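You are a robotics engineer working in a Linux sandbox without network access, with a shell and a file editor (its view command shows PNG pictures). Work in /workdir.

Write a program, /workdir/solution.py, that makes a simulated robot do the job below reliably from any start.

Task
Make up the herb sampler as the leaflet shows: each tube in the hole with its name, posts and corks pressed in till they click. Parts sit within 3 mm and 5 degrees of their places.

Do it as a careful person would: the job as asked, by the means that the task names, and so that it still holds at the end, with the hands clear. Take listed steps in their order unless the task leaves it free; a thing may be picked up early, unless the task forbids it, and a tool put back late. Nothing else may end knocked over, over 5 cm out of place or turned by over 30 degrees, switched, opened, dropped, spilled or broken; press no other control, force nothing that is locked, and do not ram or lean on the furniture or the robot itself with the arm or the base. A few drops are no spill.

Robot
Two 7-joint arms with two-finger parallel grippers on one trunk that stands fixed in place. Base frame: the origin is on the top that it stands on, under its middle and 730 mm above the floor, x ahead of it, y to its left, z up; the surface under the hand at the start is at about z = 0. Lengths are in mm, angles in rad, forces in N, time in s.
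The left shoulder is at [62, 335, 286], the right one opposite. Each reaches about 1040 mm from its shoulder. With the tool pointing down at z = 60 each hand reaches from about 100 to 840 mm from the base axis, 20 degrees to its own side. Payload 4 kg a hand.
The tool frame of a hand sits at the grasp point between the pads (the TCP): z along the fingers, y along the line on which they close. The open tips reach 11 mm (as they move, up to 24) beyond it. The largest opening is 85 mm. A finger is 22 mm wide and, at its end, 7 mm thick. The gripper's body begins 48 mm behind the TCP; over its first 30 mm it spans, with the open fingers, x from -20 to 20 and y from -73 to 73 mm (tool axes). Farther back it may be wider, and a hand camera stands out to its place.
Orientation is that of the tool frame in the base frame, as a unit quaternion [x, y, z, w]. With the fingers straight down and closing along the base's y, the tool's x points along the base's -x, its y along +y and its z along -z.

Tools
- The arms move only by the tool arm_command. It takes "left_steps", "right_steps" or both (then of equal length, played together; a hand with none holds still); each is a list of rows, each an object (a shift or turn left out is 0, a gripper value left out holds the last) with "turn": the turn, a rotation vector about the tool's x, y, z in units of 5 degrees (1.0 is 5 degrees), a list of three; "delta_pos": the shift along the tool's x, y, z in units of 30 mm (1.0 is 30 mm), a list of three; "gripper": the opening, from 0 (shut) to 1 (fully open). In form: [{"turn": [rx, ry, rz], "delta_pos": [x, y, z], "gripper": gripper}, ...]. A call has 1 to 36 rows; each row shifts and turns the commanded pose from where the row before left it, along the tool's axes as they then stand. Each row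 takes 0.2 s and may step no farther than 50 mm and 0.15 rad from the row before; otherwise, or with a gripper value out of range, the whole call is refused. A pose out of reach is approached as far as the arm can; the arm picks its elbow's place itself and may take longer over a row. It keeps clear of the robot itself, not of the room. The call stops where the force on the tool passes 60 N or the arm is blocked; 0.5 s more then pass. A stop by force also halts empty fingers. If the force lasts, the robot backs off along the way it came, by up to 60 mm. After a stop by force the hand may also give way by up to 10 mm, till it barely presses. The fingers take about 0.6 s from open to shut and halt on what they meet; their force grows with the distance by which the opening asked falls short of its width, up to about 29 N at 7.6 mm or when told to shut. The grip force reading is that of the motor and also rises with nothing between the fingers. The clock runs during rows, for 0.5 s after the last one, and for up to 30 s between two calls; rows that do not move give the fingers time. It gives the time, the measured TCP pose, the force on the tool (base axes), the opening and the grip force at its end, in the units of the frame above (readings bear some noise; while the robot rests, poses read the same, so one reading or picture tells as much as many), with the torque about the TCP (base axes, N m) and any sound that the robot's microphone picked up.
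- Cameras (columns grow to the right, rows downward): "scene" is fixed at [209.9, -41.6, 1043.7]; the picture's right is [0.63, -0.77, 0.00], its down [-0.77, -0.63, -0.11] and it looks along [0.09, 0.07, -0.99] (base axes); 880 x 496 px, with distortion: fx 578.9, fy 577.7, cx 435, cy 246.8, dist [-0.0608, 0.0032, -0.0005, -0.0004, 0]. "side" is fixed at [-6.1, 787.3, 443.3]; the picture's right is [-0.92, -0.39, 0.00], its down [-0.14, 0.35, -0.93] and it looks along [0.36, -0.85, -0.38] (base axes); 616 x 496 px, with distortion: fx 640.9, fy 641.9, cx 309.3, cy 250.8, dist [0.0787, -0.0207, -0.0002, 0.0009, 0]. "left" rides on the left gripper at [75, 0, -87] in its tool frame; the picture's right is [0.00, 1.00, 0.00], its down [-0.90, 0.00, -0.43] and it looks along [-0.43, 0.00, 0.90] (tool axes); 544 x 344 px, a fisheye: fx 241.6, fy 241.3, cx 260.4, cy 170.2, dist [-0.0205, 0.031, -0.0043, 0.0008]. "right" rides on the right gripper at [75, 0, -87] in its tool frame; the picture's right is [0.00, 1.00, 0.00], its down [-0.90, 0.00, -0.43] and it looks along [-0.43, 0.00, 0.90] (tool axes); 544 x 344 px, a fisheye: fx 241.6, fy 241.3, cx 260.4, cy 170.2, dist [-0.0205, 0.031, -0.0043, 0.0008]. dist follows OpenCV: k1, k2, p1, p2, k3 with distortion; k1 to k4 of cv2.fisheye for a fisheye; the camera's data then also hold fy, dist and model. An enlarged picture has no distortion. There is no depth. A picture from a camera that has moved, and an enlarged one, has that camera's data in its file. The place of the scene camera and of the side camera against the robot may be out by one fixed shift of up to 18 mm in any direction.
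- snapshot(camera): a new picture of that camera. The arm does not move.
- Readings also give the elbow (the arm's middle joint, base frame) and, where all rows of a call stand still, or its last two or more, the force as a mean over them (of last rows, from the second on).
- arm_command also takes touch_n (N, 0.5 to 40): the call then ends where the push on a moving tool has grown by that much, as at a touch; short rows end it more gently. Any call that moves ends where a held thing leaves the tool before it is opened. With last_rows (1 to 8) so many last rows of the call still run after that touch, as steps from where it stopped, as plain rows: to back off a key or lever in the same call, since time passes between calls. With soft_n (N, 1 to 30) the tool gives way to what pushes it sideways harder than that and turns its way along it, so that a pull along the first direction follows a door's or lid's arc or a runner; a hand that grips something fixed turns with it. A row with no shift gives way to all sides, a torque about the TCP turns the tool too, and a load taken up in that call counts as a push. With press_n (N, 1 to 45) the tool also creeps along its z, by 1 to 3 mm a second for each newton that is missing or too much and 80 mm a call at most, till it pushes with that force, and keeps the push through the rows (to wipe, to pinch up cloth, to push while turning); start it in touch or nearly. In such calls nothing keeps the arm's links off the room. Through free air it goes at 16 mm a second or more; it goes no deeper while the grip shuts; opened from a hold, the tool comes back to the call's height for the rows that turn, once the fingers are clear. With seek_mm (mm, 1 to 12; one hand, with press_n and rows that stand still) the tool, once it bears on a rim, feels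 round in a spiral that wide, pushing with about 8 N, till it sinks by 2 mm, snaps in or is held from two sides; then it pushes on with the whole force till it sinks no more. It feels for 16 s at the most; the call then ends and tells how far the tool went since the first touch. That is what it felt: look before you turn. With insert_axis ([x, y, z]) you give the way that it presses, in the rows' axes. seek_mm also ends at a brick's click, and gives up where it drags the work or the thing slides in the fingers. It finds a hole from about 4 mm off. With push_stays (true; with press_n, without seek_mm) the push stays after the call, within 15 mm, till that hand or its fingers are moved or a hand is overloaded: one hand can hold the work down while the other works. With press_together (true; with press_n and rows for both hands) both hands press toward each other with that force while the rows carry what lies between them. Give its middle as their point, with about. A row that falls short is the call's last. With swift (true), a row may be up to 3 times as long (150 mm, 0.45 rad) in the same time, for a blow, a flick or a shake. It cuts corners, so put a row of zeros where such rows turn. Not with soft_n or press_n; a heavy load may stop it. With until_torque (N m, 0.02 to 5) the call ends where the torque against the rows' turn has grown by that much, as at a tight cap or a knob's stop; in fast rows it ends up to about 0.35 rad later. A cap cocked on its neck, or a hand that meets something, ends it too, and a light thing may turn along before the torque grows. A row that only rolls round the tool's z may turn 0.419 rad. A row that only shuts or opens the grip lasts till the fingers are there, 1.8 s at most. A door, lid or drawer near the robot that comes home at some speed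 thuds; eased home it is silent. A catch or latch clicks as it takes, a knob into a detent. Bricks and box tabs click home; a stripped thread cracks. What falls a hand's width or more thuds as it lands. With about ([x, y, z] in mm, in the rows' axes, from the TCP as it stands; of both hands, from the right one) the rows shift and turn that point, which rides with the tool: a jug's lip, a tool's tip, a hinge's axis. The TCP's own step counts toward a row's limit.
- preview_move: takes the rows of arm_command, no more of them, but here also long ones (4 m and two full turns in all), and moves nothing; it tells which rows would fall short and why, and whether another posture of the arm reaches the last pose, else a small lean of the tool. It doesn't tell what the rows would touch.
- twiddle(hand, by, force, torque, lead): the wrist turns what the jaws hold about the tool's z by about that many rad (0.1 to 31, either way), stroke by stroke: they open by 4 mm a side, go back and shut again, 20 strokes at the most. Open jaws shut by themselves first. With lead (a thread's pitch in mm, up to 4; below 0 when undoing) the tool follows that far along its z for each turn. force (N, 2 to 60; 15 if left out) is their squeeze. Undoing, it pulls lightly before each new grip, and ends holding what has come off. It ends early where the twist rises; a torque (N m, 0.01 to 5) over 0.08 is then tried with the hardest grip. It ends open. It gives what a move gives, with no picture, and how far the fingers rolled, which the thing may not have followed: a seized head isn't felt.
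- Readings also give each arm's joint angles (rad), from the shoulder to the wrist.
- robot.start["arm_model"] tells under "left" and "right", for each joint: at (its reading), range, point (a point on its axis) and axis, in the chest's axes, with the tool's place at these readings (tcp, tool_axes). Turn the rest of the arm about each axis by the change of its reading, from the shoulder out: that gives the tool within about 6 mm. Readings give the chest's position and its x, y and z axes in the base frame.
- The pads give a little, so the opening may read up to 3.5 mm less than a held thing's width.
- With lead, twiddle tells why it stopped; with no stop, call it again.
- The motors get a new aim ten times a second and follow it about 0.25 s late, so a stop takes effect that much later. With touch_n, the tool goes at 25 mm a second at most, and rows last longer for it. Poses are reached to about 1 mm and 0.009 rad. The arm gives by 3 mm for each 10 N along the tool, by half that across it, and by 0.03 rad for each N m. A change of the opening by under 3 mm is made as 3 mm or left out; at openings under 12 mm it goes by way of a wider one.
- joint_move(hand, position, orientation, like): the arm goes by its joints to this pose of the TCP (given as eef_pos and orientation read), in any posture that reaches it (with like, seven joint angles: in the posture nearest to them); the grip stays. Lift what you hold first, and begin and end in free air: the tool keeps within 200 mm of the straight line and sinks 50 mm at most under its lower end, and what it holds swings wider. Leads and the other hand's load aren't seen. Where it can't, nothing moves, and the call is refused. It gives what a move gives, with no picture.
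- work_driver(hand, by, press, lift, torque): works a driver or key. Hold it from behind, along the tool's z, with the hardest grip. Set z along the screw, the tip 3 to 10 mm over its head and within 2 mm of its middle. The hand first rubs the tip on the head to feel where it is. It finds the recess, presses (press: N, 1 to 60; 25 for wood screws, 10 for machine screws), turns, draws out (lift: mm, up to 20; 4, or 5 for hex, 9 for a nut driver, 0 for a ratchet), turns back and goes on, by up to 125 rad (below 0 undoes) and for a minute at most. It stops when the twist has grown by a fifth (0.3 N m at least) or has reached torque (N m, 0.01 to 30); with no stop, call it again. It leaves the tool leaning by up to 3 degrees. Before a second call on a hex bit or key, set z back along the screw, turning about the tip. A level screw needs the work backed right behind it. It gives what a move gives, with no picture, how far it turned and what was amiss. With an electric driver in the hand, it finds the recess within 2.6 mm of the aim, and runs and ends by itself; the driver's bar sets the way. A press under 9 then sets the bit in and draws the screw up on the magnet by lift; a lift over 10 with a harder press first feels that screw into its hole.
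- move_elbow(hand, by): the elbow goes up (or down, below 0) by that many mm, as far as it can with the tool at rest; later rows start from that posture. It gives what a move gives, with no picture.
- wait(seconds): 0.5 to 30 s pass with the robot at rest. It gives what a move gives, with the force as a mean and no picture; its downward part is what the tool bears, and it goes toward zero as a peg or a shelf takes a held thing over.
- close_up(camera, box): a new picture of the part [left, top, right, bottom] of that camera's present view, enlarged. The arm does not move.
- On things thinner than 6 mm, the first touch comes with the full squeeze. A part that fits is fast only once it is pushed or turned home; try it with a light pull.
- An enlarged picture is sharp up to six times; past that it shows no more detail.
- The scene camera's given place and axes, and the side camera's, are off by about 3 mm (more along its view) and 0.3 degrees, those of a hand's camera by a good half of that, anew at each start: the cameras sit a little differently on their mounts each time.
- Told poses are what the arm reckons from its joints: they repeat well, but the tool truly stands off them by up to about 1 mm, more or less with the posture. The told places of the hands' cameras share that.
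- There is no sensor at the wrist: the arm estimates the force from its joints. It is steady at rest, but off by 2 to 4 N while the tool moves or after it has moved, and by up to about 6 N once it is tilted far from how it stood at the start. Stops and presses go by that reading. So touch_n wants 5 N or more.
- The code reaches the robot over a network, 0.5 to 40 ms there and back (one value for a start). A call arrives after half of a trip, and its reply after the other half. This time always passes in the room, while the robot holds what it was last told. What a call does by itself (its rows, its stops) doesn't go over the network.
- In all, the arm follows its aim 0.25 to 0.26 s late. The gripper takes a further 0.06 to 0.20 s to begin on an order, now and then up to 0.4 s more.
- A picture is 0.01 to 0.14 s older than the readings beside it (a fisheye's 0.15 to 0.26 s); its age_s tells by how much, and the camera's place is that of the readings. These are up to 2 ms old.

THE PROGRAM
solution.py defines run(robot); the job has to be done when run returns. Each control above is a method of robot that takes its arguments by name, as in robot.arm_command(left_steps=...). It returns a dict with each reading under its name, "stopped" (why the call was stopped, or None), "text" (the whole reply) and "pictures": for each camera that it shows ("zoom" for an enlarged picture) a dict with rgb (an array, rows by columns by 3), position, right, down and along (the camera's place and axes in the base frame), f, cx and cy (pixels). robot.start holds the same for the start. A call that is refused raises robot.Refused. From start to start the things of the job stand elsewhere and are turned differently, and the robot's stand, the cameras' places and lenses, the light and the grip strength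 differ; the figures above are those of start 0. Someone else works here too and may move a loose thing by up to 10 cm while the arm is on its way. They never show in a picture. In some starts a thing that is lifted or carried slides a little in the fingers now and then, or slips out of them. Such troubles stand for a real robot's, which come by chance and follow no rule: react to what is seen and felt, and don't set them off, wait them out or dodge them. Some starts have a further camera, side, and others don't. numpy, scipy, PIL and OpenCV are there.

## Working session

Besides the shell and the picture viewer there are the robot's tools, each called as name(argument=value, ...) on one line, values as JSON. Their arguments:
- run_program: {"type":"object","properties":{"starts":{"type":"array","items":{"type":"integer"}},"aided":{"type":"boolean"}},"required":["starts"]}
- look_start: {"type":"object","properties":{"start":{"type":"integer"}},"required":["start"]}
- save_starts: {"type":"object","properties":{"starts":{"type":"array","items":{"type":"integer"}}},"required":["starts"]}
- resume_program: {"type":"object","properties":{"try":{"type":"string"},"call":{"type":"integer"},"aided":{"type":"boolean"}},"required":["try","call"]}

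Start 0 reads:
t: 0.0
left_eef_pos: [363.6, 98.5, 354.4]
left_orientation: [-0.001, 1.0, 0.0, 0.0]
left_ft_force: [0.0, 0.0, 0.0]
left_ft_torque: [0.0, 0.0, 0.0]
left_gripper_width: 85.2
left_grip_force: 0.0
left_joint angles: [0.363, 0.185, -0.351, 1.513, 0.065, 1.456, 2.424]
left_elbow: [132.0, 308.9, 700.1]
right_eef_pos: [494.1, -225.9, 272.2]
right_orientation: [-0.001, 1.0, 0.0, 0.0]
right_ft_force: [0.0, 0.0, 0.0]
right_ft_torque: [0.0, 0.0, 0.0]
right_gripper_width: 85.2
right_grip_force: 0.0
right_joint angles: [-0.41, 0.567, -1.063, 1.506, 0.501, 1.363, 2.454]
right_elbow: [260.0, -425.9, 644.1]
chest position: [-0.0, -0.0, 285.8]
chest axes: [[1.0, 0.0, 0.0], [0.0, 1.0, 0.0], [0.0, 0.0, 1.0]]
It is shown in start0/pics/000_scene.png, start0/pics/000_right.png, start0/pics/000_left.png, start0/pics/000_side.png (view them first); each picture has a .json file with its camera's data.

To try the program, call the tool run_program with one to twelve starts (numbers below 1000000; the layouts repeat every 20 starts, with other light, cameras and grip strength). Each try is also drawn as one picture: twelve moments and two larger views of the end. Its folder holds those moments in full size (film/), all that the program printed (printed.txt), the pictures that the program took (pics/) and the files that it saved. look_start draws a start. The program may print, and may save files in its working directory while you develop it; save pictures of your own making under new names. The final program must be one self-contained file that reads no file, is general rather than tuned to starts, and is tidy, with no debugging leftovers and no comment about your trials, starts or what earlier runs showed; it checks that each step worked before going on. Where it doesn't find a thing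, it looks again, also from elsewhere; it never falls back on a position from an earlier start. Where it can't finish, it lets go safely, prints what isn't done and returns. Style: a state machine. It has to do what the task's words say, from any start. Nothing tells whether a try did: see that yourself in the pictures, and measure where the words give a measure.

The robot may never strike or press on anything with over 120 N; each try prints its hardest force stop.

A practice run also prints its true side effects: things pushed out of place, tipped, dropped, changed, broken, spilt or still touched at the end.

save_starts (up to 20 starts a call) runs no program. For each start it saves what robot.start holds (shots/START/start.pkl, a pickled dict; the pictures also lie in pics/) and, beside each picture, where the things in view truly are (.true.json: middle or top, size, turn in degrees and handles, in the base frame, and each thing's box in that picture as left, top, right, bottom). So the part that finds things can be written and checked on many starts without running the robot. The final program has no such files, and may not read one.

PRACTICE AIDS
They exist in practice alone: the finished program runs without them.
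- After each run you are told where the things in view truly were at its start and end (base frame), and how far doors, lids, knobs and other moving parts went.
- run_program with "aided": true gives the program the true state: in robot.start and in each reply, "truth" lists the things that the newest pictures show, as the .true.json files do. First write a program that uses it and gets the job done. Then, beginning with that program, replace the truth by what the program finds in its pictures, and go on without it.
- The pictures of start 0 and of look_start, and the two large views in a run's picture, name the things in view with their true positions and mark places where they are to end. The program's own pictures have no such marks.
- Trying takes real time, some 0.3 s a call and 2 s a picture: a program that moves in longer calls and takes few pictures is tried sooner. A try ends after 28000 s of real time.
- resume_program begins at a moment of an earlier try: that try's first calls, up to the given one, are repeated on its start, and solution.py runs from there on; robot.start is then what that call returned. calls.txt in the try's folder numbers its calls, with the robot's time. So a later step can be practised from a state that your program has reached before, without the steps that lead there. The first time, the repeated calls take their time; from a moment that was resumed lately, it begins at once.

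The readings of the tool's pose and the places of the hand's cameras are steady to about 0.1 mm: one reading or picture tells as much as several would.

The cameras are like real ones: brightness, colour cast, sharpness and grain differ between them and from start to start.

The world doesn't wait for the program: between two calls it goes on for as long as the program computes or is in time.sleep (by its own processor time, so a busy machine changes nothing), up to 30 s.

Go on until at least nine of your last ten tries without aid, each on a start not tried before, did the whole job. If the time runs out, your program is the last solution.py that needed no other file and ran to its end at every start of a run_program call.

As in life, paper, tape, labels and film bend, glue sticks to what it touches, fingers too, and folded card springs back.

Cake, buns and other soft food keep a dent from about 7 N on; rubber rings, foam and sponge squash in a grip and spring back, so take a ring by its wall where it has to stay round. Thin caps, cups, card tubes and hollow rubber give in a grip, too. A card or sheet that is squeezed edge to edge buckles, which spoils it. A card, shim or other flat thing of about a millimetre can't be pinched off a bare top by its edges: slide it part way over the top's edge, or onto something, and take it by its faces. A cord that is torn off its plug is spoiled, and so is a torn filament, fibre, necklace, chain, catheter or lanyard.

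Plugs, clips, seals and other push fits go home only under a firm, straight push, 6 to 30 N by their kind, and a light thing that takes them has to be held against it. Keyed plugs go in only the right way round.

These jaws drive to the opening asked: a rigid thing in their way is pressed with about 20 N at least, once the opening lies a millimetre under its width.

```bash
cd /workdir; ls -laR . | head -60; cat start0/pics/*.json; nproc; free -g; python3 -c "import cv2, scipy, numpy, sys; print(cv2.__version__, scipy.__version__, numpy.__version__, sys.version)"
```

```text
.:
total 16
drwxr-xr-x  4 agent agent 4096 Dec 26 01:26 .
drwxr-xr-x 22 root  root  4096 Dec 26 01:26 ..
drwxr-xr-x  2 agent agent 4096 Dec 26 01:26 pics
drwxr-xr-x  3 agent agent 4096 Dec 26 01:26 start0

./pics:
total 8
drwxr-xr-x 2 agent agent 4096 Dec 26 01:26 .
drwxr-xr-x 4 agent agent 4096 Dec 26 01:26 ..

./start0:
total 12
drwxr-xr-x 3 agent agent 4096 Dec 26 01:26 .
drwxr-xr-x 4 agent agent 4096 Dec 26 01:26 ..
drwxr-xr-x 2 agent agent 4096 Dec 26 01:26 pics

./start0/pics:
total 1604
drwxr-xr-x 2 agent agent   4096 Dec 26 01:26 .
drwxr-xr-x 3 agent agent   4096 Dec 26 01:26 ..
-rw-r--r-- 1 agent agent    267 Jan  1  1970 000_left.json
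-rw-r--r-- 1 agent agent 258013 Jan  1  1970 000_left.png
-rw-r--r-- 1 agent agent    267 Jan  1  1970 000_right.json
-rw-r--r-- 1 agent agent 254932 Jan  1  1970 000_right.png
-rw-r--r-- 1 agent agent    276 Jan  1  1970 000_scene.json
-rw-r--r-- 1 agent agent 690215 Jan  1  1970 000_scene.png
-rw-r--r-- 1 agent agent    273 Jan  1  1970 000_side.json
-rw-r--r-- 1 agent agent 405519 Jan  1  1970 000_side.png
{"position": [288.6, 98.6, 441.0], "right": [-0.0006, 1.0, 0.0001], "down": [0.9021, 0.0004, 0.4314], "along": [0.4314, 0.0004, -0.9021], "f": 241.6, "cx": 260.4, "cy": 170.2, "fy": 241.3, "dist": [-0.0205, 0.031, -0.0043, 0.0008], "model": "fisheye", "age_s": 0.189}{"position": [418.6, -226.0, 359.2], "right": [0.0002, 1.0, -0.0002], "down": [0.902, -0.0001, 0.4318], "along": [0.4318, -0.0004, -0.902], "f": 241.6, "cx": 260.4, "cy": 170.2, "fy": 241.3, "dist": [-0.0205, 0.031, -0.0043, 0.0008], "model": "fisheye", "age_s": 0.2}{"position": [209.9, -41.6, 1043.7], "right": [0.6345, -0.7729, 0.0], "down": [-0.7682, -0.6306, -0.1108], "along": [0.0856, 0.0703, -0.9938], "f": 578.9, "cx": 435.0, "cy": 246.8, "fy": 577.7, "dist": [-0.0608, 0.0032, -0.0005, -0.0004, 0], "model": "radial", "age_s": 0.064}{"position": [-6.1, 787.3, 443.3], "right": [-0.9225, -0.3861, 0.0], "down": [-0.145, 0.3465, -0.9268], "along": [0.3578, -0.8549, -0.3756], "f": 640.9, "cx": 309.3, "cy": 250.8, "fy": 641.9, "dist": [0.0787, -0.0207, -0.0002, 0.0009, 0], "model": "radial", "age_s": 0.106}2
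               total        used        free      shared  buff/cache   available
Mem:               3           0           3           0           0           3
Swap:              0           0           0
4.12.0 1.16.1 2.3.5 3.13.15 (main, Aug  5 2026, 12:25:43) [GCC 15.3.0]
```

View /workdir/start0/pics/000_scene.png

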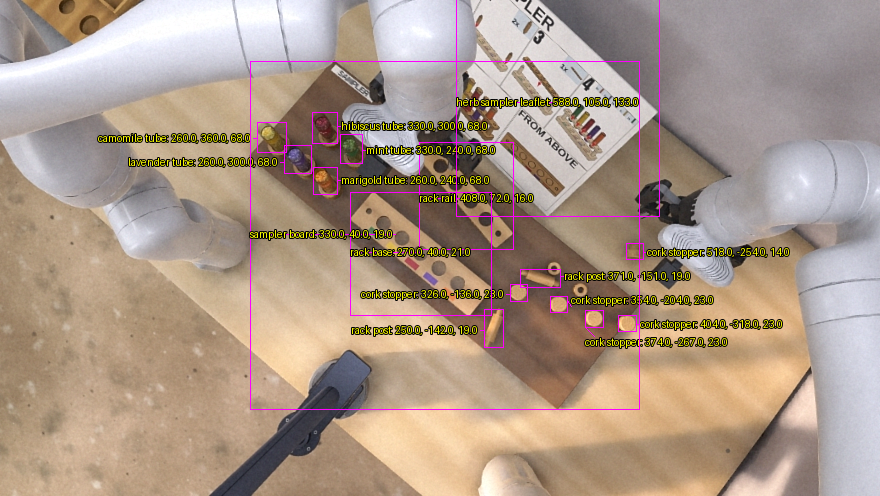

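View /workdir/start0/pics/000_right.png

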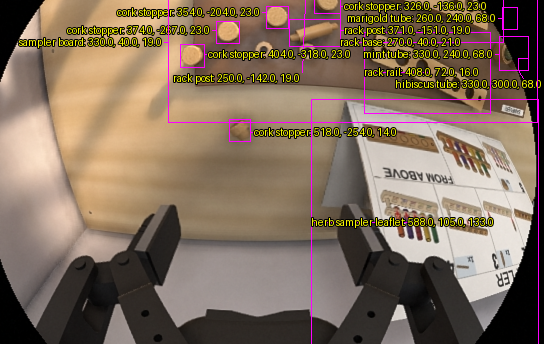

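View /workdir/start0/pics/000_left.png

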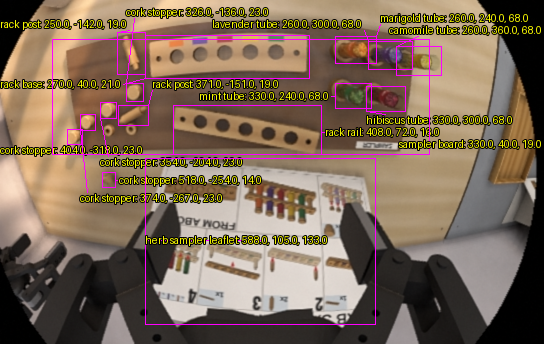

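View /workdir/start0/pics/000_side.png

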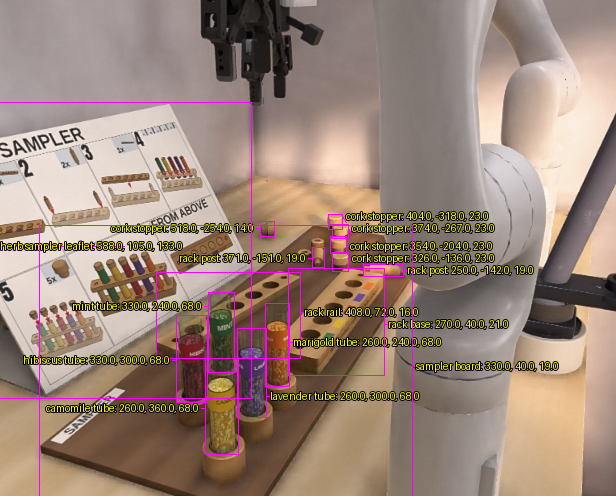

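save_starts(starts=[0,1,2,3,4,5,6,7,8,9,10,11,12,13,14,15,16,17,18,19])

```text
shots/0: start.pkl, pics/000_scene.true.json, pics/000_right.true.json, pics/000_left.true.json, pics/000_side.true.json
shots/1: start.pkl, pics/000_scene.true.json, pics/000_right.true.json, pics/000_left.true.json, pics/000_side.true.json
shots/2: start.pkl, pics/000_scene.true.json, pics/000_right.true.json, pics/000_left.true.json, pics/000_side.true.json
shots/3: start.pkl, pics/000_scene.true.json, pics/000_right.true.json, pics/000_left.true.json, pics/000_side.true.json
shots/4: start.pkl, pics/000_scene.true.json, pics/000_right.true.json, pics/000_left.true.json, pics/000_side.true.json
shots/5: start.pkl, pics/000_scene.true.json, pics/000_right.true.json, pics/000_left.true.json, pics/000_side.true.json
shots/6: start.pkl, pics/000_scene.true.json, pics/000_right.true.json, pics/000_left.true.json, pics/000_side.true.json
shots/7: start.pkl, pics/000_scene.true.json, pics/000_right.true.json, pics/000_left.true.json, pics/000_side.true.json
shots/8: start.pkl, pics/000_scene.true.json, pics/000_right.true.json, pics/000_left.true.json, pics/000_side.true.json
shots/9: start.pkl, pics/000_scene.true.json, pics/000_right.true.json, pics/000_left.true.json, pics/000_side.true.json
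shots/10: start.pkl, pics/000_scene.true.json, pics/000_right.true.json, pics/000_left.true.json, pics/000_side.true.json
shots/11: start.pkl, pics/000_scene.true.json, pics/000_right.true.json, pics/000_left.true.json, pics/000_side.true.json
shots/12: start.pkl, pics/000_scene.true.json, pics/000_right.true.json, pics/000_left.true.json, pics/000_side.true.json
shots/13: start.pkl, pics/000_scene.true.json, pics/000_right.true.json, pics/000_left.true.json, pics/000_side.true.json
shots/14: start.pkl, pics/000_scene.true.json, pics/000_right.true.json, pics/000_left.true.json, pics/000_side.true.json
shots/15: start.pkl, pics/000_scene.true.json, pics/000_right.true.json, pics/000_left.true.json, pics/000_side.true.json
shots/16: start.pkl, pics/000_scene.true.json, pics/000_right.true.json, pics/000_left.true.json, pics/000_side.true.json
shots/17: start.pkl, pics/000_scene.true.json, pics/000_right.true.json, pics/000_left.true.json, pics/000_side.true.json
shots/18: start.pkl, pics/000_scene.true.json, pics/000_right.true.json, pics/000_left.true.json, pics/000_side.true.json
shots/19: start.pkl, pics/000_scene.true.json, pics/000_right.true.json, pics/000_left.true.json, pics/000_side.true.json
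```

look_start(start=1)

```text
t: 0.0
left_eef_pos: [366.0, 87.9, 357.4]
left_orientation: [-0.001, 1.0, 0.0, 0.0]
left_ft_force: [0.0, 0.0, 0.0]
left_ft_torque: [0.0, 0.0, 0.0]
left_gripper_width: 85.1
left_grip_force: 0.1
left_joint angles: [0.429, 0.201, -0.298, 1.48, 0.059, 1.47, 2.412]
left_elbow: [137.0, 301.0, 697.7]
right_eef_pos: [419.4, -345.7, 335.5]
right_orientation: [0.0, 1.0, 0.0, 0.0]
right_ft_force: [0.0, 0.0, 0.0]
right_ft_torque: [0.0, 0.0, 0.0]
right_gripper_width: 85.1
right_grip_force: 0.1
right_joint angles: [2.033, -0.658, 1.351, 1.665, 0.641, 1.628, 2.447]
right_elbow: [182.1, -550.9, 623.0]
chest position: [0.0, -0.1, 285.7]
chest axes: [[1.0, 0.0004, 0.0], [-0.0004, 1.0, 0.0], [0.0, 0.0, 1.0]]
pictures: runs/002_start1/pics/000_scene.png, runs/002_start1/pics/000_right.png, runs/002_start1/pics/000_left.png, runs/002_start1/pics/000_side.png
```

```bash
cd /workdir; cat shots/0/pics/000_scene.true.json; echo; ls shots/0/pics; python3 -c "
import pickle
s=pickle.load(open('shots/0/start.pkl','rb'))
for k,v in s.items():
    if k=='pictures':
        for c,p in v.items(): print(c,{a:(b if a!='rgb' else b.shape) for a,b in p.items()})
    else: print(k,repr(v))
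"
```

```text
{"time_s": 0.0, "things": [{"name": "rack rail", "centre": [408.0, 72.0, 16.0], "size": [270.0, 42.0, 12.0], "yaw": -101.0, "tilt": 0, "foot_top_z": [10.0, 22.0], "box": [419, 142, 513, 249]}, {"name": "mint tube", "centre": [330.0, 240.0, 68.0], "size": [25.0, 25.0, 115.0], "yaw": -120.0, "tilt": 0, "foot_top_z": [10.0, 125.0], "box": [340, 134, 362, 163]}, {"name": "camomile tube", "centre": [260.0, 360.0, 68.0], "size": [25.0, 25.0, 115.0], "yaw": -105.0, "tilt": 0, "foot_top_z": [10.0, 125.0], "box": [257, 122, 286, 152]}, {"name": "hibiscus tube", "centre": [330.0, 300.0, 68.0], "size": [25.0, 25.0, 115.0], "yaw": -90.0, "tilt": 0, "foot_top_z": [10.0, 125.0], "box": [312, 112, 337, 143]}, {"name": "lavender tube", "centre": [260.0, 300.0, 68.0], "size": [25.0, 25.0, 115.0], "yaw": -75.0, "tilt": 0, "foot_top_z": [10.0, 125.0], "box": [284, 145, 311, 173]}, {"name": "marigold tube", "centre": [260.0, 240.0, 68.0], "size": [25.0, 25.0, 115.0], "yaw": -60.0, "tilt": 0, "foot_top_z": [10.0, 125.0], "box": [313, 167, 337, 194]}, {"name": "rack post", "centre": [371.0, -151.0, 19.0], "size": [18.0, 18.0, 70.0], "yaw": -162.0, "tilt": 90, "foot_top_z": [10.0, 28.0], "box": [520, 269, 560, 287]}, {"name": "rack post", "centre": [250.0, -142.0, 19.0], "size": [18.0, 18.0, 70.0], "yaw": 113.0, "tilt": 90, "foot_top_z": [10.0, 28.0], "box": [484, 309, 503, 347]}, {"name": "cork stopper", "centre": [404.0, -318.0, 23.0], "size": [28.0, 28.0, 25.0], "yaw": -164.0, "tilt": 0, "foot_top_z": [10.0, 35.0], "box": [618, 315, 636, 331]}, {"name": "cork stopper", "centre": [354.0, -204.0, 23.0], "size": [28.0, 28.0, 25.0], "yaw": 151.0, "tilt": 0, "foot_top_z": [10.0, 35.0], "box": [550, 296, 567, 312]}, {"name": "cork stopper", "centre": [374.0, -267.0, 23.0], "size":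 [28.0, 28.0, 25.0], "yaw": -65.0, "tilt": 0, "foot_top_z": [10.0, 35.0], "box": [585, 310, 603, 327]}, {"name": "cork stopper", "centre": [326.0, -136.0, 23.0], "size": [28.0, 28.0, 25.0], "yaw": -109.0, "tilt": 0, "foot_top_z": [10.0, 35.0], "box": [510, 284, 527, 301]}, {"name": "cork stopper", "centre": [518.0, -254.0, 14.0], "size": [28.0, 28.0, 25.0], "yaw": 123.0, "tilt": 90, "foot_top_z": [-3.0, 30.0], "box": [626, 243, 643, 259]}, {"name": "herb sampler leaflet", "centre": [588.0, 105.0, 133.0], "size": [420.0, 193.0, 265.0], "yaw": -96.0, "tilt": 0, "foot_top_z": [0.0, 265.0], "box": [456, -16, 659, 216]}, {"name": "rack base", "centre": [270.0, 40.0, 21.0], "size": [270.0, 64.0, 22.0], "yaw": -90.0, "tilt": 0, "foot_top_z": [10.0, 32.0], "box": [350, 192, 491, 315]}, {"name": "sampler board", "centre": [330.0, 40.0, 19.0], "size": [720.0, 240.0, 38.0], "yaw": -90.0, "tilt": 0, "foot_top_z": [0.0, 38.0], "box": [250, 61, 639, 409]}]}
000_left.json
000_left.png
000_left.true.json
000_right.json
000_right.png
000_right.true.json
000_scene.json
000_scene.png
000_scene.true.json
000_side.json
000_side.png
000_side.true.json
stopped None
text 't: 0.0\nleft_eef_pos: [363.6, 98.5, 354.4]\nleft_orientation: [-0.001, 1.0, 0.0, 0.0]\nleft_ft_force: [0.0, 0.0, 0.0]\nleft_ft_torque: [0.0, 0.0, 0.0]\nleft_gripper_width: 85.2\nleft_grip_force: 0.0\nleft_joint angles: [0.363, 0.185, -0.351, 1.513, 0.065, 1.456, 2.424]\nleft_elbow: [132.0, 308.9, 700.1]\nright_eef_pos: [494.1, -225.9, 272.2]\nright_orientation: [-0.001, 1.0, 0.0, 0.0]\nright_ft_force: [0.0, 0.0, 0.0]\nright_ft_torque: [0.0, 0.0, 0.0]\nright_gripper_width: 85.2\nright_grip_force: 0.0\nright_joint angles: [-0.41, 0.567, -1.063, 1.506, 0.501, 1.363, 2.454]\nright_elbow: [260.0, -425.9, 644.1]\nchest position: [-0.0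, -0.0, 285.8]\nchest axes: [[1.0, 0.0, 0.0], [0.0, 1.0, 0.0], [0.0, 0.0, 1.0]]'
t 0.0
left_eef_pos [363.6, 98.5, 354.4]
left_orientation [-0.001, 1.0, 0.0, 0.0]
left_ft_force [0.0, 0.0, 0.0]
left_ft_torque [0.0, 0.0, 0.0]
left_gripper_width 85.2
left_grip_force 0.0
left_joint angles [0.363, 0.185, -0.351, 1.513, 0.065, 1.456, 2.424]
left_elbow [132.0, 308.9, 700.1]
right_eef_pos [494.1, -225.9, 272.2]
right_orientation [-0.001, 1.0, 0.0, 0.0]
right_ft_force [0.0, 0.0, 0.0]
right_ft_torque [0.0, 0.0, 0.0]
right_gripper_width 85.2
right_grip_force 0.0
right_joint angles [-0.41, 0.567, -1.063, 1.506, 0.501, 1.363, 2.454]
right_elbow [260.0, -425.9, 644.1]
chest position [-0.0, -0.0, 285.8]
chest axes [[1.0, 0.0, 0.0], [0.0, 1.0, 0.0], [0.0, 0.0, 1.0]]
scene {'position': array([ 209.9,  -41.6, 1043.7]), 'right': array([ 0.6345, -0.7729,  0.    ]), 'down': array([-0.7682, -0.6306, -0.1108]), 'along': array([ 0.0856,  0.0703, -0.9938]), 'f': 578.9, 'cx': 435.0, 'cy': 246.8, 'fy': 577.7, 'dist': array([-0.0608,  0.0032, -0.0005, -0.0004,  0.    ]), 'model': 'radial', 'age_s': 0.064, 'rgb': (496, 880, 3)}
right {'position': array([ 418.6, -226. ,  359.2]), 'right': array([ 2.e-04,  1.e+00, -2.e-04]), 'down': array([ 9.020e-01, -1.000e-04,  4.318e-01]), 'along': array([ 4.318e-01, -4.000e-04, -9.020e-01]), 'f': 241.6, 'cx': 260.4, 'cy': 170.2, 'fy': 241.3, 'dist': array([-0.0205,  0.031 , -0.0043,  0.0008]), 'model': 'fisheye', 'age_s': 0.2, 'rgb': (344, 544, 3)}
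left {'position': array([288.6,  98.6, 441. ]), 'right': array([-6.e-04,  1.e+00,  1.e-04]), 'down': array([9.021e-01, 4.000e-04, 4.314e-01]), 'along': array([ 4.314e-01,  4.000e-04, -9.021e-01]), 'f': 241.6, 'cx': 260.4, 'cy': 170.2, 'fy': 241.3, 'dist': array([-0.0205,  0.031 , -0.0043,  0.0008]), 'model': 'fisheye', 'age_s': 0.189, 'rgb': (344, 544, 3)}
side {'position': array([ -6.1, 787.3, 443.3]), 'right': array([-0.9225, -0.3861,  0.    ]), 'down': array([-0.145 ,  0.3465, -0.9268]), 'along': array([ 0.3578, -0.8549, -0.3756]), 'f': 640.9, 'cx': 309.3, 'cy': 250.8, 'fy': 641.9, 'dist': array([ 0.0787, -0.0207, -0.0002,  0.0009,  0.    ]), 'model': 'radial', 'age_s': 0.106, 'rgb': (496, 616, 3)}
arm_model {'left': {'at': [0.36355, 0.18483, -0.35116, 1.51337, 0.06423, 1.45491, 2.42391], 'range': [[-3.05433, 3.05433], [-2.19911, 2.19911], [-3.05433, 3.05433], [0.03491, 2.53073], [-3.05433, 3.05433], [-2.04204, 2.04204], [-3.05433, 3.05433]], 'point': [[60.0, 330.0, -128.3], [61.9, 335.0, 0.0], [100.3, 327.2, 206.8], [132.3, 308.7, 414.0], [284.3, 167.9, 390.3], [363.5, 98.6, 378.0], [363.4, 98.6, 210.6]], 'axis': [[0.0, 0.0, -1.0], [0.3556, 0.9347, 0.0], [0.1718, -0.0654, 0.983], [0.6499, 0.7574, -0.0632], [0.749, -0.6523, -0.1158], [0.6568, 0.7541, 0.0005], [0.0002, 0.0005, -1.0]], 'slides': [False, False, False, False, False, False, False], 'tcp': [363.5, 98.6, 68.5], 'tool_axes': [[-1.0, -0.0012, -0.0002], [-0.0012, 1.0, 0.0005], [0.0002, 0.0005, -1.0]]}, 'right': {'at': [-0.41033, 0.56776, -1.06238, 1.50604, 0.50143, 1.36258, 2.45341], 'range': [[-3.05433, 3.05433], [-2.19911, 2.19911], [-3.05433, 3.05433], [0.03491, 2.53073], [-3.05433, 3.05433], [-2.04204, 2.04204], [-3.05433, 3.05433]], 'point': [[60.0, -330.0, -128.3], [57.9, -334.9, 0.0], [159.0, -385.9, 177.4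], [259.7, -426.3, 357.8], [414.1, -292.0, 317.7], [493.9, -225.9, 295.8], [493.9, -225.9, 128.4]], 'axis': [[0.0, 0.0, 1.0], [0.399, 0.917, 0.0], [-0.4931, 0.2146, -0.8431], [-0.4811, 0.7402, 0.4698], [-0.7552, -0.6221, 0.2066], [-0.6359, 0.7718, -0.0006], [-0.0005, 0.0004, 1.0]], 'slides': [False, False, False, False, False, False, False], 'tcp': [494.0, -225.9, -13.7], 'tool_axes': [[-1.0, -0.0009, -0.0005], [-0.0009, 1.0, -0.0004], [0.0005, -0.0004, -1.0]]}}
```

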